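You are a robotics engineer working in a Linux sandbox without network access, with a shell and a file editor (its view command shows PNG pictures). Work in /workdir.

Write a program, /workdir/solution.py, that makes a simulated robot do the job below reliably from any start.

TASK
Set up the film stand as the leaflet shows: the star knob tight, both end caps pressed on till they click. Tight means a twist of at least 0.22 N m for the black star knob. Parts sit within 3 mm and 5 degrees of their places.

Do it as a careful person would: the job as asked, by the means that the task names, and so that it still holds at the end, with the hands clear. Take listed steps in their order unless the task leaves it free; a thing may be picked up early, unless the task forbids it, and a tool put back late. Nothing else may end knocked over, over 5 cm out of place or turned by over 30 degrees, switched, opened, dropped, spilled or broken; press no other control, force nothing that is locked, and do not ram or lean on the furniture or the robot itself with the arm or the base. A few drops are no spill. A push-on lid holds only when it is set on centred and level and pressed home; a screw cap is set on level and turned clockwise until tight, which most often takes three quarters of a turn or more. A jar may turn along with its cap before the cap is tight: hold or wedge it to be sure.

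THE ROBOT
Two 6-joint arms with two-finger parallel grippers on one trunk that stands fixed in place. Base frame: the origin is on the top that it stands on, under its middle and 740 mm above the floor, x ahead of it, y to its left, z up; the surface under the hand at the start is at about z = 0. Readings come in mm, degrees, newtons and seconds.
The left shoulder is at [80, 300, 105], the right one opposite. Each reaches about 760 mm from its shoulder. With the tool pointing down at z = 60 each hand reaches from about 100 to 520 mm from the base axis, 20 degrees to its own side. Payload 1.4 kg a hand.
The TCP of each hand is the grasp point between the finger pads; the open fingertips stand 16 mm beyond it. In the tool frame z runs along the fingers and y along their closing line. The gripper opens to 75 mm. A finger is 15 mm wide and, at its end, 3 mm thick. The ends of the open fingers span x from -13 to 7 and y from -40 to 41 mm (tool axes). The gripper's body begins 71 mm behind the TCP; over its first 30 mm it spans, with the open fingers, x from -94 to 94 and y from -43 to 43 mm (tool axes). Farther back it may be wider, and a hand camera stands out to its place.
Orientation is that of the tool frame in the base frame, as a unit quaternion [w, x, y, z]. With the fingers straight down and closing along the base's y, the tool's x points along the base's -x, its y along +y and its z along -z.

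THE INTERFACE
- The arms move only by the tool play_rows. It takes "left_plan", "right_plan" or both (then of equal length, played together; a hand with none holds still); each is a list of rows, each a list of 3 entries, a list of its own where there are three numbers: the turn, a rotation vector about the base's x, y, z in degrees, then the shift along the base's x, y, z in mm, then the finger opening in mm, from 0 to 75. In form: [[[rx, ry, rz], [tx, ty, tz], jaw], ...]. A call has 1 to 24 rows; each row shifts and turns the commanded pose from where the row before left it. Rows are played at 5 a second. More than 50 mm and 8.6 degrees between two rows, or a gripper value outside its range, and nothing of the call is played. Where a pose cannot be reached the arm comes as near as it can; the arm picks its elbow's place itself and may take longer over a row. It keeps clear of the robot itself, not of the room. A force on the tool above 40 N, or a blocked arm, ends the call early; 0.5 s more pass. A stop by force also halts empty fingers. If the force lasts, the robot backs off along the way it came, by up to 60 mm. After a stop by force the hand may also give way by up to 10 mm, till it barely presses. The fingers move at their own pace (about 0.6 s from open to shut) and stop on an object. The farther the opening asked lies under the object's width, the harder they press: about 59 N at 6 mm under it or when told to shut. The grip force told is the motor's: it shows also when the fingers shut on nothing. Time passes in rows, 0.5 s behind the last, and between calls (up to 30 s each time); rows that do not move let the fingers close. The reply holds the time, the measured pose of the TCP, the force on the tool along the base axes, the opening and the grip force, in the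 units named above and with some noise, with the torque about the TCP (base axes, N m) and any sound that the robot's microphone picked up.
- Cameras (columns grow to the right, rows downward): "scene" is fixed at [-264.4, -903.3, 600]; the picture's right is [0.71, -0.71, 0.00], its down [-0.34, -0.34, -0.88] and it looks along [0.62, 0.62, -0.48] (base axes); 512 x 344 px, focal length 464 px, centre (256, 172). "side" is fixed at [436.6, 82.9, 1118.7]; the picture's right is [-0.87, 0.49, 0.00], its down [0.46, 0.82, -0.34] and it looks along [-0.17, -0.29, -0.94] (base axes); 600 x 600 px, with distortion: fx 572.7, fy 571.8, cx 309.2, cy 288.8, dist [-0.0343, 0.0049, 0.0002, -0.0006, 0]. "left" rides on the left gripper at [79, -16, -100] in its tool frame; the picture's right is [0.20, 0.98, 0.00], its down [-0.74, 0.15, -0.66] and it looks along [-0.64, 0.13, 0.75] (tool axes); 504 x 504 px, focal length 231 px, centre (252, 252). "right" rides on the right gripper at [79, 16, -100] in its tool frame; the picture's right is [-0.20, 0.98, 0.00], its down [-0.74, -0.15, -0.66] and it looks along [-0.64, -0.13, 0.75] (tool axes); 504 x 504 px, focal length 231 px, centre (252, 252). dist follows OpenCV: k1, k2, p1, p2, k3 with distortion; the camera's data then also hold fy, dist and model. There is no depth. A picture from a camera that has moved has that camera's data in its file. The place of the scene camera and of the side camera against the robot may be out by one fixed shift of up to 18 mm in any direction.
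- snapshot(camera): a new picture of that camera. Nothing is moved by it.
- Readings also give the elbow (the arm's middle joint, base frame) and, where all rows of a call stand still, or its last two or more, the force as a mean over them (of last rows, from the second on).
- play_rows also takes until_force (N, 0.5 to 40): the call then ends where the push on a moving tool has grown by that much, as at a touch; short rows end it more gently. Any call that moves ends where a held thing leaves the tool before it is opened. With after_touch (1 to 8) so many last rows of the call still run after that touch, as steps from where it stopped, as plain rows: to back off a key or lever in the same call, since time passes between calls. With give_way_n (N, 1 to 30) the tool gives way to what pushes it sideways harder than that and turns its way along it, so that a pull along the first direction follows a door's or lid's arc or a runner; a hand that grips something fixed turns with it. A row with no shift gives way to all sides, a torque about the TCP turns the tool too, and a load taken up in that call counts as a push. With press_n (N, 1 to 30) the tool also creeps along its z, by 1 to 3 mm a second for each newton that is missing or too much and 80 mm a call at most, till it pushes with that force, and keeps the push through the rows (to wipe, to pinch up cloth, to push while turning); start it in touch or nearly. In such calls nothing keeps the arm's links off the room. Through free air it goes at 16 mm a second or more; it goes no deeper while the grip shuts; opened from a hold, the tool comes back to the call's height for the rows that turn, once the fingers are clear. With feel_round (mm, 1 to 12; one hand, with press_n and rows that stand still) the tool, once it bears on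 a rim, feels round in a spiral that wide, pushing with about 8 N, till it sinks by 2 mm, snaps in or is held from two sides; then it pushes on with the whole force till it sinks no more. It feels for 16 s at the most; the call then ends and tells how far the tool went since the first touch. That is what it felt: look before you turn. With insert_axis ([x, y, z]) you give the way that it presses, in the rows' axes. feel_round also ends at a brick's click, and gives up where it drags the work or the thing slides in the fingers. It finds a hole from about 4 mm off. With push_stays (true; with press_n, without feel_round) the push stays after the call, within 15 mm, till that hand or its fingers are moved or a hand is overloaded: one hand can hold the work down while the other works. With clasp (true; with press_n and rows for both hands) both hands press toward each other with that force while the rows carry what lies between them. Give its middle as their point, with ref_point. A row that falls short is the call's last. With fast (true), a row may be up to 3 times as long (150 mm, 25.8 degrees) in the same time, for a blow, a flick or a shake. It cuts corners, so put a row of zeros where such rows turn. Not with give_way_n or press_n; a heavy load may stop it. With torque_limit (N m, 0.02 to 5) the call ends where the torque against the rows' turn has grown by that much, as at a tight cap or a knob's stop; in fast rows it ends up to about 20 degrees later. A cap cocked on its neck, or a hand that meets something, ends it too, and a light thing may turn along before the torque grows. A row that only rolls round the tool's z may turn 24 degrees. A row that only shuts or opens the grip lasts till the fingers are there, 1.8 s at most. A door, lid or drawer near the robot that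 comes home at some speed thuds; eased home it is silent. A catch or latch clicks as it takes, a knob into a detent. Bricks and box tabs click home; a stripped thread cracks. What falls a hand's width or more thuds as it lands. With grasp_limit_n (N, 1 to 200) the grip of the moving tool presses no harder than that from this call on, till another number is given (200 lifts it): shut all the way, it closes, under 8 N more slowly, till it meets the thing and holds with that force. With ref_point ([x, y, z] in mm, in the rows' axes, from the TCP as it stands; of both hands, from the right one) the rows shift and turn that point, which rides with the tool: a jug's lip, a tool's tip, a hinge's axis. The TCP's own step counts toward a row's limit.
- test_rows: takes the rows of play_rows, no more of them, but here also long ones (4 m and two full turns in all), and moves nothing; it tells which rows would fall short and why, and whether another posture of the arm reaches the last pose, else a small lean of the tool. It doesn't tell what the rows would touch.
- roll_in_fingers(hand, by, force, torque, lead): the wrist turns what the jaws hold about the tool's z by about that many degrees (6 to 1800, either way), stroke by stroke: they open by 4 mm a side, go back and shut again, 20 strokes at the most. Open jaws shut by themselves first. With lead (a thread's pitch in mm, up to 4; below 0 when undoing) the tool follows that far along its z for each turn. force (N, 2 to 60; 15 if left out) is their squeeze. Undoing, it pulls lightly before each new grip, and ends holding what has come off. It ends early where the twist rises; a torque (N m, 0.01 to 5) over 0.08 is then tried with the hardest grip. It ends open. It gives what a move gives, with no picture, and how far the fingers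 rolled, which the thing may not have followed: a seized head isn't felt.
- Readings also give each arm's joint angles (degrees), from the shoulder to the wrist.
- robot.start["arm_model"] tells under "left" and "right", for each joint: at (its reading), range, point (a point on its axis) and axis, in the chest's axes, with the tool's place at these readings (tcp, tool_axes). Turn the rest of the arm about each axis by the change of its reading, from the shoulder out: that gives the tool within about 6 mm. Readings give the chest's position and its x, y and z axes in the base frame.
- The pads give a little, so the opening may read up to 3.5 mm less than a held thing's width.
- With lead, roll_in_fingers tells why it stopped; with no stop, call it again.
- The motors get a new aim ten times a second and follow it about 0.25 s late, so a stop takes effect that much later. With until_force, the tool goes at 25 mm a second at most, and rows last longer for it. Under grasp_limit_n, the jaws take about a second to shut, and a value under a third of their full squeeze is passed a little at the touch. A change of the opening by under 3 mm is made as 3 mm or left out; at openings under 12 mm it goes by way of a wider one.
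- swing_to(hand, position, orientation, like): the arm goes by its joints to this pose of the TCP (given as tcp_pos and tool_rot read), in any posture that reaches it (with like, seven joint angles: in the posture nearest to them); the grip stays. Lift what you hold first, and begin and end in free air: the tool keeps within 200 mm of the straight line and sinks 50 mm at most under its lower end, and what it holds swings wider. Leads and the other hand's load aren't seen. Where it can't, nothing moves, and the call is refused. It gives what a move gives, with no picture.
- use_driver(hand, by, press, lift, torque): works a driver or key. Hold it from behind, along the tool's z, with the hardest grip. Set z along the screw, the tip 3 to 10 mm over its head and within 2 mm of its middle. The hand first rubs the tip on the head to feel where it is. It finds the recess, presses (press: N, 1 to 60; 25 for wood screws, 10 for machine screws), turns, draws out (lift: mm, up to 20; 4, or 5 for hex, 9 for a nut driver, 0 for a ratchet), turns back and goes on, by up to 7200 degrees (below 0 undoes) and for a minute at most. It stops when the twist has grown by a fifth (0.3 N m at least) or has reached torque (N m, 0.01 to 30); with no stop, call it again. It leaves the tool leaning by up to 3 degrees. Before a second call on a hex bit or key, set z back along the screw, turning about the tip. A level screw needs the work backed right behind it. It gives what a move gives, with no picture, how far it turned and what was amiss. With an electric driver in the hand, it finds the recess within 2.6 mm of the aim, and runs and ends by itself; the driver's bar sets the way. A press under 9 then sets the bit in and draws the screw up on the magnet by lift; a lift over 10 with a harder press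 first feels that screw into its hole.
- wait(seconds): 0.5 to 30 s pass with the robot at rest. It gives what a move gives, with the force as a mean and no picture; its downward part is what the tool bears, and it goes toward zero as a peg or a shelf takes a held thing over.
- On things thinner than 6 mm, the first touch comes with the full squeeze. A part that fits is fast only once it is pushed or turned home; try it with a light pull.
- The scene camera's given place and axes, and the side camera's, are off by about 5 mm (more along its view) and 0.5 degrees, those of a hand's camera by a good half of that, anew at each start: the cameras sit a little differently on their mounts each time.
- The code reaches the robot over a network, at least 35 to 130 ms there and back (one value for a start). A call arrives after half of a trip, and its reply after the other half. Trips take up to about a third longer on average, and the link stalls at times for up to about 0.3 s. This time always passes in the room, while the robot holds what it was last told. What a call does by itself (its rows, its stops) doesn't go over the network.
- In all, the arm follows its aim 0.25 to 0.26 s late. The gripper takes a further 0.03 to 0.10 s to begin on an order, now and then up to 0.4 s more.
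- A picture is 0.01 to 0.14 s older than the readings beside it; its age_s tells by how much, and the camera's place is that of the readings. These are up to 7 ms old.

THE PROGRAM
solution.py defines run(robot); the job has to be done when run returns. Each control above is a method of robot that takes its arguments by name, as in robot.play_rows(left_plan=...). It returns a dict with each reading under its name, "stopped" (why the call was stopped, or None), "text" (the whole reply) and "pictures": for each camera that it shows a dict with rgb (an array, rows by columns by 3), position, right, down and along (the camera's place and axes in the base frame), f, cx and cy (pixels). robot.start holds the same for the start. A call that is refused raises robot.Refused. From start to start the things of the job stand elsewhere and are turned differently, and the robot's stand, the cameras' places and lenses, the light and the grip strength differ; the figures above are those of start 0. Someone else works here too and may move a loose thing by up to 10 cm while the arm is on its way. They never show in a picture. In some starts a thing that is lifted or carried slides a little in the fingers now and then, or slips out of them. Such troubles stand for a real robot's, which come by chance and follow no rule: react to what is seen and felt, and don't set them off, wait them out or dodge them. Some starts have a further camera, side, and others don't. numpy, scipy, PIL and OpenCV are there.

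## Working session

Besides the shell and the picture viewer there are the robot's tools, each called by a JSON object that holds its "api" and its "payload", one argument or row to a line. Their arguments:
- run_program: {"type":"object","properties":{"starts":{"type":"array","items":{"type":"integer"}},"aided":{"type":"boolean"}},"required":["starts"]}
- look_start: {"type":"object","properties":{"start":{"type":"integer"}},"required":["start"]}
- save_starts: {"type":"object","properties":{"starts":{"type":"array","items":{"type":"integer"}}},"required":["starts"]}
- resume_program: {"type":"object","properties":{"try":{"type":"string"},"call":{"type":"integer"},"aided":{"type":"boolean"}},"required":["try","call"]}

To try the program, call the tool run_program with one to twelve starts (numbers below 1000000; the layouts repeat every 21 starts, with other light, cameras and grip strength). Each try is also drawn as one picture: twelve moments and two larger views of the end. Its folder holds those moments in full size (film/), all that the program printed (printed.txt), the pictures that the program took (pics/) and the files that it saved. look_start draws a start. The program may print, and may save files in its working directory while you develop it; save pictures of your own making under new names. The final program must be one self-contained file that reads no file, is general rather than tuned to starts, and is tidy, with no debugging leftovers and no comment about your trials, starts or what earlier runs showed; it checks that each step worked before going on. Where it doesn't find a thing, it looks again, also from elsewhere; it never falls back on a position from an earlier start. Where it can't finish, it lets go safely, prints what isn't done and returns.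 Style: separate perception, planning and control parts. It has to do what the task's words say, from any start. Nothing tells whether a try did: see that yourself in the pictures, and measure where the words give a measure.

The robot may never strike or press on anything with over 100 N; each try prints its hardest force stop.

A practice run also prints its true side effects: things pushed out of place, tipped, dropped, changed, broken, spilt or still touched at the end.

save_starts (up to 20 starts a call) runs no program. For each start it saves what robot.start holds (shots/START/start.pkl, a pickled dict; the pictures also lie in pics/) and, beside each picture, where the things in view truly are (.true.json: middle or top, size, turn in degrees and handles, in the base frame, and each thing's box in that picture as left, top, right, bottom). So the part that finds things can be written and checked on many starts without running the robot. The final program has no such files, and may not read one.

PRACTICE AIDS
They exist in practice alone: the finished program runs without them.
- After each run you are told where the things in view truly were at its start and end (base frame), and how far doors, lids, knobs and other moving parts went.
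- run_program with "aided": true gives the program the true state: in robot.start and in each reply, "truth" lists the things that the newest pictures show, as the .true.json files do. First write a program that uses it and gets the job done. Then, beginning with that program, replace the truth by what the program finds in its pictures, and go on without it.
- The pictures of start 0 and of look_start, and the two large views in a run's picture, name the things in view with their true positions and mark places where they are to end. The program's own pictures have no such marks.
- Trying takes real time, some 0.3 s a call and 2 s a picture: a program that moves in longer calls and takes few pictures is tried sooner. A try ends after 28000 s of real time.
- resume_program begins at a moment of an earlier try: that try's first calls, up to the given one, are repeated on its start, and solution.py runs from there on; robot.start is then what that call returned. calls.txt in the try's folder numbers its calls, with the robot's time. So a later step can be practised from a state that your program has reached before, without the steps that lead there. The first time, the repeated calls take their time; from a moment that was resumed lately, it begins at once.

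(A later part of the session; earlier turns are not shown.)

```bash
cd /workdir; cat src/s5_planning.py
```

```text
# ======================================================================================
# Planning: grips, free ways and places to set things down
# ======================================================================================

def perch(yaw, roll):
    """A drawn-in posture in which the hand is high above everything."""
    return vec(yaw, -25, 88, 86, 0, roll)


def nearest_hand(point):
    return min(HANDS, key=lambda hand: norm(arm_base(hand) - point))


@dataclass
class Grip:
    """The tool's pose in a held thing's frame.

    Where there is no room to come square to a thing, the closing fingers turn it clockwise by `skew`.
    """
    pose: np.ndarray
    cost: float
    skew: float = 0.0


def grips(tips, tilts, asides=(0,), skews=(0,)):
    """Grips from above, with the fingertips at a height over the thing's foot."""
    for tilt, aside, skew in itertools.product(tilts, asides, skews):
        pose = tool_pose(np.zeros(3), 0, tilt)
        on_axis, *corners = apply(pose, np.array([(1 + tilt / 15, 0, 16), (-4.4, 0, 16), (6, 0, 16)]))
        pose = shift(aside - on_axis[0], 0, tips - min(corner[2] for corner in corners)) @ pose
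        yield Grip(pose, ((tilt - 8) / 14) ** 2 + abs(skew) / 8, skew)


def pinches(thing, height, angle):
    """Grips that turn a thing to an angle from upright: the hand leans one way to take it and the other to leave it."""
    spin = turn(2, thing.kind.symmetry / 2 * (45 < thing.angle < 135))
    depth = 12.5 if thing.kind.width < 20 else 11
    for tilt, way in itertools.product(range(-42, 69, 4), (1, -1)):
        after = tilt + way * (thing.angle - angle)
        if -42 <= after <= 68 and (thing.angle - angle > 20 or tilt % 3 == 0):
            pose = spin @ tool_pose(UP * height, 0, tilt + way * thing.angle) @ shift(-1, 0, -depth)
            yield Grip(pose, ((tilt - 8) / 25) ** 2 + ((after - 8) / 25) ** 2)


def touches():
    """Poses of the shut hand with its fingertips on the origin. To lean far, it rolls its camera to the side."""
    for tilt, roll in ((8, 0), (24, 0), (40, 0), (55, 0), (60, 90), (60, -90), (68, 90), (68, -90)):
        pose = tool_pose(np.zeros(3), 0, tilt) @ turn(2, roll)
        tips = apply(pose, fingers(0).corners[fingers(0).corners[:, 2] > 15])
        yield shift(-tips[tips[:, 2] < tips[:, 2].min() + 0.1].mean(0)) @ pose


def grip_groups(thing, seat):
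    """Groups of grips for taking a thing to a seat, the handier ones first."""
    kind, angle, groups = thing.kind, angle_between(seat.pose[:3, 2], UP), []
    usual, high = kind.tips
    steep = (8, 24, 32) if seat.on_post else (8, 24, 40, 43, 46, 49, 51, 53, 55)
    if angle < 1:
        groups += [grips(usual, range(0, steep[2] + 1, 8)), [*grips(high, steep), *grips(usual, (-8, -16, -24, -32))]]
    if angle < 1 and kind is TIE_BAR:
        groups += [grips(usual, range(-16, 33, 8), asides=(-22, 22)),
                   grips(usual, (-8, 16, *steep[:5]), skews=(-36, -24, -12, 12, 24, 36))]
    if thing.angle > 45 and kind is TIE_BAR:
        on_edge = shift(0, kind.width / 2, kind.height / 2) @ turn(0, 90)
        groups += [[replace(grip, pose=on_edge @ grip.pose) for grip in grips(15, range(-16, 41, 8))]]
    if thing.angle > 5 and not seat.on_post:
        groups += [pinches(thing, height, angle) for height in kind.pinches]
    return groups


def release_angles(kind, below=360):
    """Angles from upright at which to let go of a thing so that it comes to lie in a rest below some angle."""
    return [angle for rest, most in kind.rests if rest < below for angle in np.unique(np.linspace(rest, most, 3))]


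def arm_balls(links):
    """Centres and radii of balls that cover an arm down to its gripper."""
    centres = [apply(link, np.array(balls, float)[:, :3]) for link, balls in zip(links, ARM_BALLS)]
    return np.concatenate(centres, -2), vec(*(ball[3] for balls in ARM_BALLS for ball in balls))


@lru_cache(maxsize=None)
def hand_points(hand, jaw):
    """Points on the hand in the tool's frame, each with the room that it wants round it."""
    parts = ((fingers(jaw).skin(4), 0), (palm(jaw).skin(10), 3), (hand_camera(hand).skin(10), 5))
    return np.vstack([points for points, _ in parts]), np.concatenate([[room] * len(points) for points, room in parts])


@dataclass(eq=False)
class Load:
    """A thing in a hand, its pose in the tool's frame and how wide it is between the fingers."""
    thing: Thing
    pose: np.ndarray
    width: float = 0.0


@dataclass
class Option:
    """A pose of the tool at which it takes or leaves a thing, reached in a straight line from `away`."""
    cost: float
    pose: np.ndarray
    away: np.ndarray


@dataclass
class Seat:
    """Where a thing is to go: from `rise` above, let go at most `slide` above, with room to turn by `twist`."""
    pose: np.ndarray
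    rise: float = 30.0
    slide: float = 0.0
    twist: float = 0.0
    on_post: bool = False


@dataclass
class Transfer:
    cost: float
    hand: str
    thing: Thing
    grip: Grip
    seat: Seat
    pick: Option
    place: Option


@dataclass
class Drag:
    hand: str
    touch: Option
    move: np.ndarray


def cheapest(ways):
    return min(filter(None, ways), key=lambda way: way.cost, default=None)


@dataclass
class Planner:
    """Plans for one arm at a time, while the other is at rest."""
    scene: Scene
    least_gap: float = 2.5  # round the hand where it takes or leaves a thing
    foreseen: tuple = ()  # things to reckon with that are not there yet
    rests: dict = field(default_factory=lambda: {hand: perch(0, 0) for hand in HANDS})
    failed_picks: list = field(default_factory=list)

    PICK_LIFT, TRAVEL_HEIGHT, DRAG, FREE_ROOMS = 50, 85, 50, (14, 6, 6)

    @property
    def calibration(self):
        return self.scene.calibration

    @property
    def tighter(self):
        """The same planner with less of a margin."""
        return replace(self, least_gap=self.least_gap - 1.5)

    def choose_rests(self):
        """An idle arm turns as far outward as the wall and the leaflet let it."""
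        for hand, outward in HANDS.items():
            postures = np.array([perch(outward * yaw, 0) for yaw in range(0, 61, 10)])
            free = np.logical_and.accumulate(self.gaps(hand, postures, 75) > 50)
            self.rests[hand] = postures[max(0, free.sum() - 1)]

    # ---------------------------------------------------------------- room round the arm

    def gaps(self, *args, **options):
        return self.rooms(*args, **options).min(0)

    def rooms(self, hand, joints, jaw, load=None, without=(), close=False):
        """The room round the arm in each posture: to the things and to itself, to the other arm and to the pole.

        Close work may come right down to what lies under it.
        """
        links = self.calibration.links(hand, joints)
        local, wanted = hand_points(hand, round(jaw))
        if load:
            skin = apply(load.pose, load.thing.kind.shape.skin(6))
            local, wanted = np.vstack([local, skin]), np.r_[wanted, np.ones(len(skin))]
        centres, radii = arm_balls(links)
        points = np.concatenate([apply(links[3], local), centres[:, 4:]], 1).astype(np.float32)
        wanted = np.r_[wanted, radii[4:] + 5]
        lowest = (points[..., 2] - wanted).min(1)
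        gaps = np.where(close & (lowest > 1), 50.0, lowest)
        gaps = np.minimum(gaps, (self.scene.wall_distance(points) - wanted - 10).min(1))
        low, high = points.min(1) - 90, points.max(1) + 90
        for solid, pose in self.scene.solids(without, self.foreseen):
            corners = apply(pose, solid.corners)
            first, last = corners.min(0), corners.max(0)
            rows = np.flatnonzero(np.all((high > first) & (low < last), 1) & ~(close & (lowest > last[2] + 1)))
            beyond = np.maximum(first - points[rows], points[rows] - last).max(-1) - wanted
            row, column = np.nonzero(beyond < 25)
            distance = solid.distance(apply(inverse(pose), points[rows[row], column])) - wanted[column]
            np.minimum.at(gaps, rows[row], np.maximum(distance, beyond[row, column]))
        own = norm(points[:, :len(local), None] - centres[:, None, :4]) - radii[:4]
        return np.array([np.minimum(gaps, own.min((1, 2)) - 5), self.gaps_to_other_arm(hand, points, wanted),
                         self.gaps_as_read(hand, joints, jaw)])

    def gaps_as_read(self, hand, joints, jaw):
        """The robot keeps its hand off its pole by the readings, not by where the hand truly is."""
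        tools, gaps = forward(hand, joints), np.full(len(joints), np.inf)
        near = norm(tools[:, :2, 3]) < 180
        if near.any():
            gaps[near] = ROBOT_POLE.distance(apply(tools[near], hand_points(hand, round(jaw))[0][::2])).min(1) + 3
        return gaps

    def gaps_to_other_arm(self, hand, points, wanted):
        other = next(other for other in HANDS if other != hand)
        links = self.calibration.links(other, self.rests[other])
        centres, radii = arm_balls(links)
        centres = np.vstack([centres[1:], apply(links[3], np.array([(-35, 0, -50), (79, 0, -100)]))])
        step = np.r_[0:points.shape[1] - 11:12, points.shape[1] - 11:points.shape[1]]
        return (norm(points[:, step, None] - centres) - wanted[step, None] - np.r_[radii[1:], 90, 45] - 25).min((1, 2))

    def route(self, hand, start, goal, jaw, load=None, without=()):
        """Postures that lead the arm to the goal through free air, high above the table if it can be; or None."""
        ends = np.array([start, goal])
        end_rooms, end_places = self.rooms(hand, ends, jaw, load, without)[:, None], forward(hand, ends)[:, :3, 3]
        height = self.TRAVEL_HEIGHT + 16 + (load.thing.kind.tips[0] if load else 0)
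        random = np.random.default_rng(0)

        def free(a, b, climb):
            line = np.linspace(a, b, int(np.abs(b - a).max() / 2.5) + 2)
            offsets = forward(hand, line)[:, None, :3, 3] - end_places
            floor = np.minimum(height, (end_places[:, 2] + climb * norm(offsets[..., :2])).min(1) - 4)
            if climb and np.any(offsets[:, 0, 2] + end_places[0, 2] < floor):
                return False
            wanted = np.minimum(self.FREE_ROOMS, (end_rooms - 1.5 + 0.15 * np.maximum(norm(offsets) - 40, 0)).min(2).T)
            return np.all(self.rooms(hand, line, jaw, load, without).T >= wanted)

        def exits(joints, climb, scatter):
            tool = self.calibration.tool(hand, joints)
            lifts = [UP * 35, UP * 80] + list(random.normal(UP * 25, (40, 40, 20), (6 * scatter, 3)))
            ways = [[joints]] + [[joints, self.calibration.joints(hand, shift(lift) @ tool)] for lift in lifts]
            ways = [way for way in ways if np.isfinite(way).all() and free(way[0], way[-1], climb)]
            for way, share in itertools.product(list(ways), (0.3, 0.6, 1.0)):
                high = way[-1] + share * (perch(joints[0], joints[5]) - way[-1])
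                ways.append(way + [within_limits(hand, high + scatter * random.normal(0, (12, 9, 12, 15, 9, 25)), 1)])
            return [way for way in ways if np.isfinite(way).all() and free(*([joints] + way)[-2:], climb)]

        if free(start, goal, 0.6):
            return [goal]
        for climb, scatter in ((0.6, 0), (0, 0), (0, 1), (0, 1), (0, 2)):
            pairs = itertools.product(exits(start, climb, scatter), exits(goal, climb, scatter))
            for out, back in sorted(pairs, key=lambda p: np.abs(np.diff(p[0] + p[1][::-1], axis=0)).max(1).sum())[:40]:
                if free(out[-1], back[-1], climb):
                    return out[1:] + back[::-1]
        return None

    # ---------------------------------------------------------------- grips

    def rate(self, hand, poses, shifts, jaw, without):
        """The cost of working at each of the tool's poses after each shift; infinite where it can't be."""
        shifted = np.array([poses] * len(shifts))
        shifted[..., :3, 3] += np.reshape(shifts, (len(shifts), -1, 3))
        joints = self.calibration.joints(hand, shifted)
        reached = np.isfinite(joints).all(-1) & np.isfinite(joints[-1]).all(-1)
        costs = np.full(reached.shape, np.inf)
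        if reached.any():
            joints = joints[reached]
            gaps = self.gaps(hand, joints, jaw, without=without, close=True)
            low, high = JOINT_LIMITS[hand]
            strain = np.maximum(0, 1 - np.minimum(joints - low, high - joints) / 10).sum(1)
            cost = 16 / np.clip(gaps, 1, 16) + strain + np.abs(joints[:, 4]) / 60 + np.abs(joints[:, 5]) / 200
            costs[reached] = np.where(gaps > self.least_gap, cost, np.inf)
        return costs

    def rate_picks(self, hand, thing, poses, aways, without=()):
        """The cost of taking a thing at each of the tool's poses; the camera has to see it on the way down."""
        shifts = [share * aways for share in (0, 0.28, 0.6, 1)]
        costs = self.rate(hand, poses, shifts, thing.kind.opening, (thing, *without)).max(0)
        near = [t for t in [self.scene.stand] + self.scene.things
                if t not in (thing, *without) and norm(t.place - thing.place) < 220]
        points = thing.inside
        for k in np.flatnonzero(np.isfinite(costs)):
            eye, shown = (poses[k] @ CAMERA_MOUNT[hand])[:3, 3] + aways[k], np.ones(len(points), bool)
            for other in near:
                shown &= other.kind.shape.entry(
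                    apply(inverse(other.pose), eye), (points - eye) @ other.pose[:3, :3], 2.0) > 1
            costs[k] += 5 * (1 - shown.mean()) if shown.mean() > 0.35 else np.inf
            failures = sum(norm(difference(poses[k], pose)) < 20 for pose in self.failed_picks)
            costs[k] += 8 * failures if failures < 2 else np.inf
        return costs

    def is_free(self, thing, seat, without=()):
        """Whether no loose thing is in a thing's own way down to its seat."""
        poses = np.array([raised(seat.pose, height) for height in np.arange(0, seat.rise, 5)])
        points = apply(poses, thing.kind.shape.skin(6))
        return all(other.kind.shape.distance(apply(inverse(other.pose), points)).min() > 4
                   for other in self.scene.things
                   if not other.fitted and other not in (thing, *without) and norm(other.place - seat.pose[:3, 3]) < 200)

    def pick(self, hand, thing, grip, without=()):
        """The best way to take a thing with a grip, or None. A slanting approach keeps square to the closing line."""
        poses, outward = [], direction(bearing(hand, thing.middle))
        for end in thing.ends:
            first = 0 if thing.kind.symmetry else heading((UP + 0.01 * outward) @ end[:3, :3])
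            poses += list(end @ turn(2, first + np.arange(0, 360, thing.kind.symmetry or 15)) @ grip.pose)
        poses = np.array(poses)
        poses = turned(poses[(np.abs(poses[:, 2, 1]) < 0.52) & (poses[:, 2, 2] < -0.35)], thing.middle, grip.skew)
        for back in (0, 45) if len(poses) else ():
            level = np.cross(poses[:, :3, 1], UP)
            aways = UP * self.PICK_LIFT - back * level * (level @ outward)[:, None]
            costs = self.rate_picks(hand, thing, poses, aways, without) + 8 * np.abs(poses[:, 2, 1])
            if np.isfinite(costs).any():
                return Option(costs.min() + back / 10, poses[costs.argmin()], aways[costs.argmin()])
        return None

    def place(self, hand, thing, hold, seat, without=()):
        """The best way to bring a thing to its seat while the tool has the pose `hold` in its frame, or None."""
        kind = thing.kind
        poses = seat.pose @ turn(2, np.arange(0, 360, 180 if kind is TIE_BAR else 15)) @ hold
        if seat.pose[2, 2] < 0.9999:
            poses = turned(poses[poses[:, 2, 2].argmin()], Thing(kind, seat.pose).middle, np.arange(0, 360, 15))
        drops = np.arange(0, seat.slide + 1, 5.0)
        heights = np.r_[drops, np.linspace(drops[-1], seat.rise + 2, 5)[1:]]
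        costs = self.rate(hand, poses, np.outer(heights, UP), kind.opening, (thing, *without))
        turns = [np.roll(costs, step, 1) for step in range(round(seat.twist / 15) + 1)]
        costs[:-1] = np.max(turns, 0)[:-1]
        costs = np.maximum.accumulate(costs[::-1])[::-1][:len(drops)] + drops[:, None] / 8
        if not np.isfinite(costs).any():
            return None
        drop, best = np.unravel_index(costs.argmin(), costs.shape)
        return Option(costs[drop, best], raised(poses[best], drops[drop]), UP * (seat.rise - drops[drop]))

    def transfer(self, thing, seat, without=()):
        """The best way for one hand to take a thing to its seat, or None."""
        if not self.is_free(thing, seat, without):
            return None
        for group in grip_groups(thing, seat):
            ways = []
            for hand, grip in itertools.product(HANDS, group):
                pick = self.pick(hand, thing, grip, without)
                place = pick and self.place(hand, thing, grip.pose, seat, without)
                if place:
                    ways.append(Transfer(pick.cost + place.cost + grip.cost, hand, thing, grip, seat, pick, place))
            for way in sorted(ways, key=lambda way: way.cost)[:5]:
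                if self.is_passable(way, without):
                    return way
        return None

    def above(self, hand, option):
        """The posture from which an option's straight approach begins."""
        return self.calibration.joints(hand, shift(option.away) @ option.pose, margin=-1.0)

    def is_passable(self, way, without):
        """Whether the arm can get from its rest to the thing, and with the thing to its seat."""
        hand, thing = way.hand, way.thing
        first, second = self.above(hand, way.pick), self.above(hand, way.place)
        return (self.route(hand, self.rests[hand], first, thing.kind.opening, without=without) and self.route(
            hand, first, second, thing.kind.width, Load(thing, inverse(way.grip.pose)), (thing, *without)))

    # ---------------------------------------------------------------- detours

    def free_seats(self, thing, hands, angle=0):
        """Bare places amid the things and the robot's feet, those first that are roomy, handy and away from its pole."""
        scene, rest = self.scene, thing.kind.resting(angle)
        cells = scene.cells[::4, ::4][ndimage.binary_erosion(scene.bare, iterations=3)[::4, ::4]]
        solids = scene.solids([thing])
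        known = np.vstack([apply(pose, solid.corners) for solid, pose in solids])
        planes = ConvexHull(known[known[:, 2] < 15, :2]).equations
        cells = cells[(cells[:, :2] @ planes[:, :2].T + planes[:, 2]).max(1) < -40]
        room = np.min([solid.distance(apply(inverse(pose), cells + 5 * UP)) for solid, pose in solids], 0)
        room -= norm(apply(rest, thing.kind.shape.corners)[:, :2]).max()
        costs = 100 / np.clip(room, 1, 100) + sum(
            ((norm(cells - arm_base(hand) * (1, 1, 0)) - 370) / 110) ** 2 for hand in hands)
        costs += np.maximum(0, 220 - cells[:, 0]) / 20
        costs[(room < 20) | (cells[:, 0] < 110)] = np.inf
        while np.isfinite(costs).any():
            cell = cells[costs.argmin()]
            costs[norm(cells - cell) < 50] = np.inf
            between = np.mean([bearing(hand, cell) for hand in hands])
            for yaw in (between + 90, between)[:1 + (thing.kind is TIE_BAR)]:
                yield Seat(shift(cell) @ turn(2, yaw) @ rest)

    def parking(self, thing, seat=None, without=()):
        """A transfer to a free place on the table, from which the thing can go on to its seat if one is given."""
        hands = [nearest_hand(thing.place), nearest_hand((seat or thing).pose[:3, 3])]
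        ways = []
        stops = (stop for stop in self.free_seats(thing, hands) if norm(stop.pose[:3, 3] - thing.place) > 60)
        for stop in itertools.islice(stops, 12):
            second = seat and self.transfer(Thing(thing.kind, stop.pose), seat, (thing, *without))
            first = (second or not seat) and self.transfer(thing, stop, without)
            if first:
                ways.append(replace(first, cost=first.cost + (second.cost + 1.5 if second else 0)))
            if len(ways) == 3:
                break
        return cheapest(ways)

    def righting(self, thing, without=()):
        """A transfer that leaves a fallen thing upright, or where it tips into a rest that is nearer to upright."""
        for angle in release_angles(thing.kind, below=thing.angle - 20):
            for stop in itertools.islice(self.free_seats(thing, [nearest_hand(thing.place)], angle), 5):
                way = self.transfer(thing, stop, without)
                if way:
                    return way
        return None

    def relaying(self, thing, without=()):
        """A transfer of a fallen thing to where it lies handy for being righted."""
        angle = min((rest for rest, _ in thing.kind.rests), key=lambda rest: abs(rest - thing.angle))
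        for stop in itertools.islice(self.free_seats(thing, [nearest_hand(thing.place)], angle), 6):
            way = self.transfer(thing, stop, without)
            if way and self.righting(Thing(thing.kind, stop.pose), (thing, *without)):
                return way
        return None

    def next_transfer(self, things, seat=None):
        """What to do next to get one of the things to the seat, or else to a free place: move it or clear its way."""
        def best(without=()):
            fallen = [thing for thing in things if thing.angle > 20]
            direct = cheapest(self.transfer(thing, seat, without) for thing in things if seat)
            if direct and direct.pick.cost < 5:
                return direct
            return (cheapest([direct] + [self.parking(thing, seat, without) for thing in things if thing.angle < 45])
                    or cheapest(self.righting(thing, without) for thing in fallen)
                    or cheapest(self.relaying(thing, without) for thing in fallen))

        def nearness(other):
            return min(norm(other.place - it.pose[:3, 3]) for it in [seat] + things if it)

        way = best()
        for other in sorted((t for t in self.scene.loose() if t not in things), key=nearness)[:3]:
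            way = way or (best([other]) and self.parking(other))
        return way

    def drag(self, thing):
        """A way to pull a low thing toward a free place with the shut fingertips on its top, or None."""
        def room(move):
            return self.scene.clearance(thing, move + 3 * UP)

        top = vec(*thing.middle[:2], apply(thing.pose, thing.kind.shape.corners)[:, 2].max())
        stops = itertools.islice(self.free_seats(thing, [nearest_hand(thing.place)]), 30)
        moves = [direction(heading(stop.pose[:3, 3] - top)) * self.DRAG for stop in stops]
        moves = [move for move in moves if top[2] - thing.bottom < 58
                 and min(room(move * k / 5) for k in range(1, 6)) > min(room(0), 2.5) - 0.5]
        for move, touch in itertools.product(sorted(moves, key=lambda move: -min(room(move), 30)), touches()):
            poses = shift(top) @ turn(2, np.arange(0, 360, 15)) @ touch
            shifts = [35 * UP + move / 2, 3 * UP, 3 * UP + move / 2, 3 * UP + move]
            costs = np.array([self.rate(hand, poses, shifts, 0, [thing]).max(0) for hand in HANDS])
            side, best = np.unravel_index(costs.argmin(), costs.shape)
            if np.isfinite(costs).any():
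                return Drag(list(HANDS)[side], Option(costs.min(), poses[best], shifts[0]), move)
        return None

    def can_take(self, thing):
        tries = itertools.product(itertools.chain(*grip_groups(thing, Seat(thing.pose))), HANDS)
        return any(self.pick(hand, thing, grip, self.scene.loose()) for grip, hand in tries)

    def gets_hemmed_in(self, thing):
        """Whether the steps before a thing's own would take away the room that a hand needs to take it."""
        turn_of_thing = max(k for k, step in enumerate(STEPS) if step.kind is thing.kind)
        stack = tuple(Thing(step.kind, self.scene.stand.pose @ step.pose) for step in STEPS[:turn_of_thing])
        return any(not replace(now, foreseen=stack).can_take(thing) and now.can_take(thing)
                   for now in (self, replace(self, least_gap=6)))

    def precaution(self):
        """A transfer that gets a part into the open before the growing stack hems it in, or None."""
        for thing in self.scene.loose():
            way = not thing.stay and self.gets_hemmed_in(thing) and self.next_transfer([thing])
            if way:
                return way
            thing.stay = True
        return None

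    def set_aside(self, hand, joints, load):
        """A way to put a held thing on a free place, as upright as can be, or None."""
        for angle in release_angles(load.thing.kind):
            for stop in itertools.islice(self.free_seats(load.thing, [hand], angle), 10):
                place = self.place(hand, load.thing, inverse(load.pose), replace(stop, slide=5))
                if place and self.route(hand, joints, self.above(hand, place), load.width, load):
                    return place
        return None

    # ---------------------------------------------------------------- looking

    def lookouts(self, hand):
        """Postures high above the table from which to look for things."""
        postures = np.array([(yaw, *stretch, 0, roll) for yaw in range(-90, 91, 18) for roll in (-108, -60, 60, 108)
                             for stretch in ((-25, 88, 86), (0, 80, 75), (20, 60, 70))], float)
        return postures[self.gaps(hand, postures, 75) > 20]

    def close_ups(self, hand, thing):
        """Postures just above a thing from which to look at it."""
        poses = [tool_pose(vec(*thing.middle[:2], height), bearing(hand, thing.middle), tilt) @ turn(2, roll)
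                 for height in thing.middle[2] + vec(65, 100, 140) for tilt in (0, 20, 40) for roll in range(-100, 101, 40)]
        postures = self.calibration.joints(hand, np.array(poses))
        postures = postures[np.isfinite(postures).all(1)]
        return postures[self.gaps(hand, postures, 75) > 15] if len(postures) else postures

    def best_views(self, pictures, points, weights, without=()):
        """Orders pictures not yet taken by how much they would show of the weighted points."""
        def rough(picture):
            local = apply(inverse(self.calibration.camera(picture)), points)
            pixels = picture.pixels(local)
            return (picture.inside(pixels, 20) & (pixels[:, 1] < 270)) @ (weights / np.maximum(norm(local), 280) ** 2)

        return sorted(sorted(pictures, key=rough)[-12:], key=lambda p: -self.scene.sight(p, points, without) @ weights)

    def best_close_ups(self, pictures, thing, earlier):
        """Orders pictures not yet taken by how large and steeply they would show a thing, and from how new a side."""
        def line_of_sight(picture):
            return self.calibration.camera(picture)[:3, 3] - thing.middle

        def worth(picture):
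            shown = self.scene.view(picture, [thing]).open_to(thing.inside).mean()
            novelty = min([40] + [angle_between(line_of_sight(picture), line_of_sight(other)) for other in earlier])
            return shown ** 2 * novelty * line_of_sight(picture)[2] / norm(line_of_sight(picture)) ** 2

        return sorted(pictures, key=worth)[:-13:-1]
```

```bash
cd /workdir; cat src/s2_models.py
```

```text
# ======================================================================================
# Models: the shapes of the parts, the stand and the robot
# ======================================================================================

def along_line(a, b, spacing):
    """Rows of a point, and the stretch of line that it stands for, from a to b."""
    count = max(1, round(norm(b - a) / spacing))
    return [(a + (b - a) * (k + 0.5) / count, (b - a) / count) for k in range(count)]


class Solid:
    """A convex body. An edge sample holds a point, a tangent and the normals on both sides."""

    def __init__(self, corners):
        corners = np.asarray(corners, float)
        hull = ConvexHull(corners)
        self.corners = corners[hull.vertices]
        self.planes = np.unique(hull.equations.round(5), axis=0)
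        self.middle = (corners.min(0) + corners.max(0)) / 2
        self.radius = norm(corners - self.middle).max()
        normals, edges = hull.equations[:, :3], []
        for face, others in enumerate(hull.neighbors):
            for k, other in enumerate(others):
                if face < other and normals[face] @ normals[other] < 0.9999:
                    ends = corners[np.delete(hull.simplices[face], k)]
                    edges += [(*sample, normals[face], normals[other])
                              for sample in along_line(*ends, max(1.5, self.radius / 40))]
        self.edges = np.array(edges)

    def distance(self, points):
        return (points @ self.planes[:, :3].T + self.planes[:, 3]).max(-1)

    def entry(self, eye, rays, swell):
        """At what multiple of each ray it enters the swollen body; infinity where it misses."""
        result = np.full(len(rays), np.inf)
        near = norm(np.cross(rays, self.middle - eye)) < (self.radius + 2 * abs(swell)) * norm(rays)
        if near.any():
            speed = rays[near] @ self.planes[:, :3].T + 1e-9
            reach = (swell - self.planes[:, 3] - self.planes[:, :3] @ eye) / speed
            enter = np.where(speed < 0, reach, 0).max(1)
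            leave = np.where(speed > 0, reach, np.inf).min(1)
            result[near] = np.where(enter < leave, enter, np.inf)
        return result


def circle(radius, z, at=(0, 0), sides=40):
    a = np.linspace(0, 2 * np.pi, sides, endpoint=False)
    return np.c_[at[0] + radius * np.cos(a), at[1] + radius * np.sin(a), np.full(sides, z)]


def lathe(*profile, at=(0, 0), sides=40):
    """A convex turned body from (radius, height) pairs."""
    return Solid(np.vstack([circle(radius, z, at, sides) for radius, z in profile]))


def block(xs, ys, zs):
    return Solid(list(itertools.product(xs, ys, zs)))


def rim(radius, z, facing=1, at=(0, 0)):
    """Edge samples round a hole in a level face."""
    points = circle(radius, z, at, max(16, int(4 * radius)))
    tangents = (np.roll(points, -1, 0) - np.roll(points, 1, 0)) / 2
    normals = np.tile(UP * facing, (len(points), 1))
    return np.stack([points, tangents, normals, normals], 1)


class Shape:
    """A thing made of convex bodies, with the rims of its holes. A smooth one shows no creases."""

    def __init__(self, *solids, rims=(), smooth=False):
        self.solids, self.smooth = solids, smooth
        self.edges = np.concatenate([solid.edges for solid in solids] + list(rims))
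        self.corners = np.vstack([solid.corners for solid in solids])
        self.radius = norm(self.corners[:, :2]).max()

    def distance(self, points):
        return np.min([solid.distance(points) for solid in self.solids], 0)

    def entry(self, eye, rays, swell):
        return np.min([solid.entry(eye, rays, swell) for solid in self.solids], 0)

    @lru_cache(maxsize=None)
    def skin(self, spacing):
        """Points spread over the surface."""
        points = [self.corners, self.edges[:, 0]]
        for solid in self.solids:
            low, high = solid.corners.min(0), solid.corners.max(0)
            axes = [np.linspace(a, b, int((b - a) / spacing) + 2) for a, b in zip(low, high)]
            grid = np.stack(np.meshgrid(*axes), -1).reshape(-1, 3)
            depths = grid @ solid.planes[:, :3].T + solid.planes[:, 3]
            depth, normal = depths.max(1), solid.planes[depths.argmax(1), :3]
            points.append((grid - normal * depth[:, None])[(depth < 0.1) & (depth > -spacing / 2)])
        points = np.vstack(points)
        points = points[self.distance(points) > -0.5]
        return points[np.unique(np.round(points / spacing), axis=0, return_index=True)[1]]


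@dataclass(frozen=True, eq=False)
class Kind:
    """A sort of thing. Its frame lies in the middle of its foot, as it stands in the assembly.

    The shapes follow the edges that a camera sees, which lie a little inside the rounded corners.
    """
    name: str
    colour: str
    shape: Shape
    height: float
    width: float = 0.0  # across its y, where it is held
    tips: tuple = ()  # how far above its foot the fingertips are in the usual grip and in a high one
    pinches: tuple = ()  # how far above its foot it can be pinched for turning it over
    rests: tuple = ((0, 0),)  # angles from upright at which it can lie, and from which it still tips back there
    symmetry: float = 0.0  # it looks the same after a turn by this; 0 stands for any turn
    two_ended: bool = False
    count: int = 1

    @property
    def opening(self):
        return min(75.0, self.width + 17.0)

    def resting(self, angle):
        """Its pose on the table with its middle over the origin and its axis leaning by an angle toward x."""
        pose = turn(1, angle) @ turn(2, self.symmetry / 2 * (45 < angle < 135)) @ shift(0, 0, -self.height / 2)
        inset = self.shape.corners[:, 2].min() * abs(pose[2, 2])
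        return raised(pose, inset - apply(pose, self.shape.corners)[:, 2].min())


def drum(radius, height, hole, bevel):
    return Shape(lathe((radius, bevel), (radius, height - bevel)),
                 rims=[rim(hole, height - bevel), rim(hole, bevel, -1)])


def plug(flange_up):
    def level(z):
        return 30 - z if flange_up else z
    return Shape(lathe((27, level(0.4)), (27, level(9.5))),
                 lathe((18.6, level(9.5)), (18.6, level(18.6)), (15.5, level(30))),
                 rims=[rim(5.9, level(30), 1 - 2 * flange_up), rim(5.6, level(0.4), 2 * flange_up - 1)])


def star_knob():
    profile = ((7.7, 8), (8, 8.3), (8, 22.2), (7.4, 23.5), (6.2, 24))
    lobes = [lathe(*profile, at=direction(yaw) * 16, sides=16) for yaw in range(0, 360, 60)]
    return Shape(lathe((13, 0), (13, 24), sides=24), *lobes, rims=[rim(5.3, 24), rim(5.3, 0, -1)], smooth=True)


def film_roll():
    return Shape(lathe((27.6, 4.6), (27.6, 55.4)), lathe((21.8, 0), (21.8, 60)), rims=[rim(19, 60), rim(19, 0, -1)])


def tie_bar():
    return Shape(block((-42, 42), (-12, 12), (0.2, 9.8)),
                 rims=[rim(4.5, z, facing, (x, 0)) for x in (-30.1, 30.1) for z, facing in ((9.8, 1), (0.2, -1))])


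def end_cap():
    return Shape(lathe((7.5, 0), (8, 0.5), (8, 14.5), (6.8, 15.5), (5, 16)), rims=[rim(4, 0, -1)], smooth=True)


def roller_holder():
    return Shape(block((-60, 60), (-30, 30), (0.5, 11.5)),
                 *(lathe((3.5, 11.5), (3.5, 40), at=(x, 0), sides=12) for x in (-30, 30)))


CORK = Kind("cork brake disc", "brown", drum(30, 10, 5.5, 0.3), height=10, width=60, tips=(2.5, 4.5),
            pinches=(5,), rests=((0, 50), (90, 90)), two_ended=True)
RED_PLUG = Kind("red core plug", "red", plug(flange_up=False), height=30, width=54, tips=(2.5, 14),
                pinches=(5, 23), rests=((0, 50), (119, 128), (180, 180)))
FILM_ROLL = Kind("black film roll", "dusky", film_roll(), height=60, width=56, tips=(24, 36),
                 pinches=(30, 42), rests=((0, 20), (90, 90)), two_ended=True)
YELLOW_PLUG = Kind("yellow core plug", "yellow", plug(flange_up=True), height=30, width=54, tips=(18, 21),
                   pinches=(25, 7), rests=((0, 24), (61, 98), (180, 180)))
RING = Kind("steel pressure ring", "pale", drum(16, 10, 6.2, 0.2), height=10, width=32, tips=(2.5, 4.5),
            pinches=(5,), rests=((0, 45), (90, 90)), two_ended=True)
KNOB = Kind("black star knob", "black", star_knob(), height=24, width=42, tips=(8, 13),
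            pinches=(14,), rests=((0, 24), (90, 104), (180, 180)), symmetry=60)
ROLLER = Kind("white guide roller", "pale", drum(11, 75, 4.5, 0.4), height=75, width=22, tips=(42, 58),
              pinches=(60, 45), rests=((0, 4), (90, 90)), two_ended=True, count=2)
TIE_BAR = Kind("tie bar", "pale", tie_bar(), height=10, width=24, tips=(2.5, 4.5),
               pinches=(6,), rests=((0, 58), (90, 90)), symmetry=180, two_ended=True)
CAP = Kind("green end cap", "green", end_cap(), height=16, width=16, tips=(4, 8),
           pinches=(8,), rests=((0, 24), (90, 115), (180, 180)), count=2)
HOLDER = Kind("roller holder", "brown", roller_holder(), height=40, symmetry=180)
LOOSE_KINDS = (HOLDER, RED_PLUG, YELLOW_PLUG, CORK, FILM_ROLL, KNOB, CAP, ROLLER, TIE_BAR, RING)

SPINDLE, PINS = vec(0, 55, 126), (vec(-20, -30, 108), vec(20, -75, 108))
STAND = Kind("film stand", "blue", Shape(block((-60, 60), (-115, 115), (0.7, 11)), *(
    lathe((radius, 11), (radius, top[2] - 1.1), (radius - 1.1, top[2]), at=top, sides=24)
    for top, radius in ((SPINDLE, 4.7), (PINS[0], 3.85), (PINS[1], 3.85)))), height=126, symmetry=360)


@dataclass(frozen=True, eq=False)
class Step:
    """A step of the leaflet: what goes over which post, the height at which its foot ends up,
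    and how far it may slide down by itself where the gripper has no room to follow."""
    kind: Kind
    post: np.ndarray
    height: float
    slide: float = 0.0

    @property
    def depth(self):
        return self.post[2] - self.height

    @property
    def pose(self):
        """The part's place in the stand's frame."""
        return shift(*self.post[:2], self.height) @ turn(2, heading(PINS[1] - PINS[0]))


STEPS = (
    Step(CORK, SPINDLE, 12, slide=60), Step(RED_PLUG, SPINDLE, 22, slide=50), Step(FILM_ROLL, SPINDLE, 32, slide=10),
    Step(YELLOW_PLUG, SPINDLE, 72, slide=10), Step(RING, SPINDLE, 102), Step(KNOB, SPINDLE, 112),
    Step(ROLLER, PINS[0], 12, slide=20), Step(ROLLER, PINS[1], 12, slide=20),
    Step(TIE_BAR, (PINS[0] + PINS[1]) / 2, 87), Step(CAP, PINS[0], 98), Step(CAP, PINS[1], 98))


def prism(half_length, *section):
    return Solid([(x, y, z) for x in (-half_length, half_length) for y, z in section])


LEAFLET = Kind("leaflet", "paper", Shape(prism(210, (-96, 3), (-93, 1.5), (46, 263.5), (43, 265))),
               height=265, symmetry=360)
LEAFLET_BULK = Shape(prism(210, (-97, 0), (-97, 4), (42, 266), (48, 266), (97, 0)))

FINGER_SECTIONS = ((16, -4.4, 2.7), (-11, -29.3, 7.5), (-24, -41.2, 12.9), (-42, -60, 20.6), (-51, -94, 24.5),
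                   (-70, -94, 24.5))


def finger_solids(jaw, sections):
    """Both fingers between cross-sections, each given as its z, its farthest x and its thickness."""
    return [Solid([(x, side * (jaw / 2 + w), z) for z, far, thick in pair for x in (far, 6) for w in (0, thick)])
            for side in (1, -1) for pair in zip(sections, sections[1:])]


@lru_cache(maxsize=None)
def fingers(jaw):
    """The slender ends of the fingers in the tool's frame."""
    return Shape(*finger_solids(jaw, FINGER_SECTIONS[:3]), smooth=True)


@lru_cache(maxsize=None)
def palm(jaw):
    """The rest of the gripper in the tool's frame."""
    return Shape(*finger_solids(jaw, FINGER_SECTIONS[2:]), block((-94, 4), (-45, 45), (-100, -64)))


@lru_cache(maxsize=None)
def hand_camera(hand):
    """The camera and its stick in the tool's frame."""
    lens = CAMERA_MOUNT[hand]
    body = apply(lens, np.array(list(itertools.product((-16, 16), (-16, 16), (-28, -1)))))
    stick = [(x, y + dy, z + dz) for x, y, z in ((-20, 0, -125), lens[:3, 3] - lens[:3, 2] * 18)
             for dy in (-7, 7) for dz in (-7, 7)]
    return Shape(Solid(body), Solid(stick))


ARM_BALLS = (
    ((0, 0, 0, 52), (0, 0, 65, 42), (0, 0, 130, 42), (0, 0, 195, 45), (0, 0, 264, 60)),
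    ((40, 0, 55, 55), (100, 0, 60, 36), (150, 0, 60, 35), (200, 0, 60, 35), (245, 0, 60, 42)),
    ((0, 0, 35, 40), (0, 0, 0, 40), (60, 0, 0, 42)),
    ((-44, 0, -140, 38), (-44, 0, -110, 38)))

ROBOT_POLE = Shape(
    lathe((51, 0), (51, 42), sides=16), lathe((46, 42), (46, 56), (31, 100), sides=12),
    Solid(np.vstack([circle(23, 95, at=(4, 0), sides=8), circle(28, 700, at=(-235, 0), sides=8)])))
ROBOT_FEET = Shape(
    *(block((22, 98), (y - 102, y + 102), (0, 4)) for y in (-300, 300)),
    *(lathe((36, 0), (48, 60), (48, 140), at=(60, y), sides=12) for y in (-300, 300)), *ROBOT_POLE.solids)


@dataclass(eq=False)
class Thing:
    """A thing of the job and where it is believed to be."""
    kind: Kind
    pose: np.ndarray
    quality: float = 0.0
    fitted: bool = False
    stay: bool = False  # it may stay where it is till its turn comes
    askew: bool = False  # it leans or hangs on something instead of lying in one of its rests

    @property
    def place(self):
        return self.pose[:3, 3]

    @property
    def middle(self):
        return apply(self.pose, UP * self.kind.height / 2)

    @property
    def bottom(self):
        return apply(self.pose, self.kind.shape.corners)[:, 2].min()

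    @property
    def angle(self):
        """How far it is from upright."""
        angle = angle_between(self.pose[:3, 2], UP)
        return min(angle, 180 - angle) if self.kind.two_ended else angle

    @property
    def ends(self):
        """The poses in which it looks as it does, apart from turns about its axis."""
        return [self.pose] + [self.pose @ shift(0, 0, self.kind.height) @ turn(0, 180)] * self.kind.two_ended

    @property
    def inside(self):
        """Some points a little under its surface."""
        skin = self.kind.shape.skin(6)
        return 0.75 * apply(self.pose, skin[::len(skin) // 60 | 1]) + 0.25 * self.middle

    def play(self, across, up, yaw):
        """The covariance of its pose if its middle and its heading are in doubt by so much."""
        lever, lean = np.eye(6), 2 + yaw / 2 if self.askew else 0.1
        lever[:3, 3:] = np.radians(np.cross(np.eye(3), self.place - self.middle).T)
        shows_yaw = self.kind.symmetry or abs(self.pose[2, 2]) < 0.99
        return lever @ spread(across, across, up + 2 * self.askew, lean, lean, yaw if shows_yaw else 0.1) @ lever.T

    def overlaps(self, other):
        """Whether the two would fill much of the same room."""
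        return any((a.kind.shape.distance(apply(inverse(a.pose), b.inside)) < 0).mean() > 0.15
                   for a, b in ((self, other), (other, self)))
```

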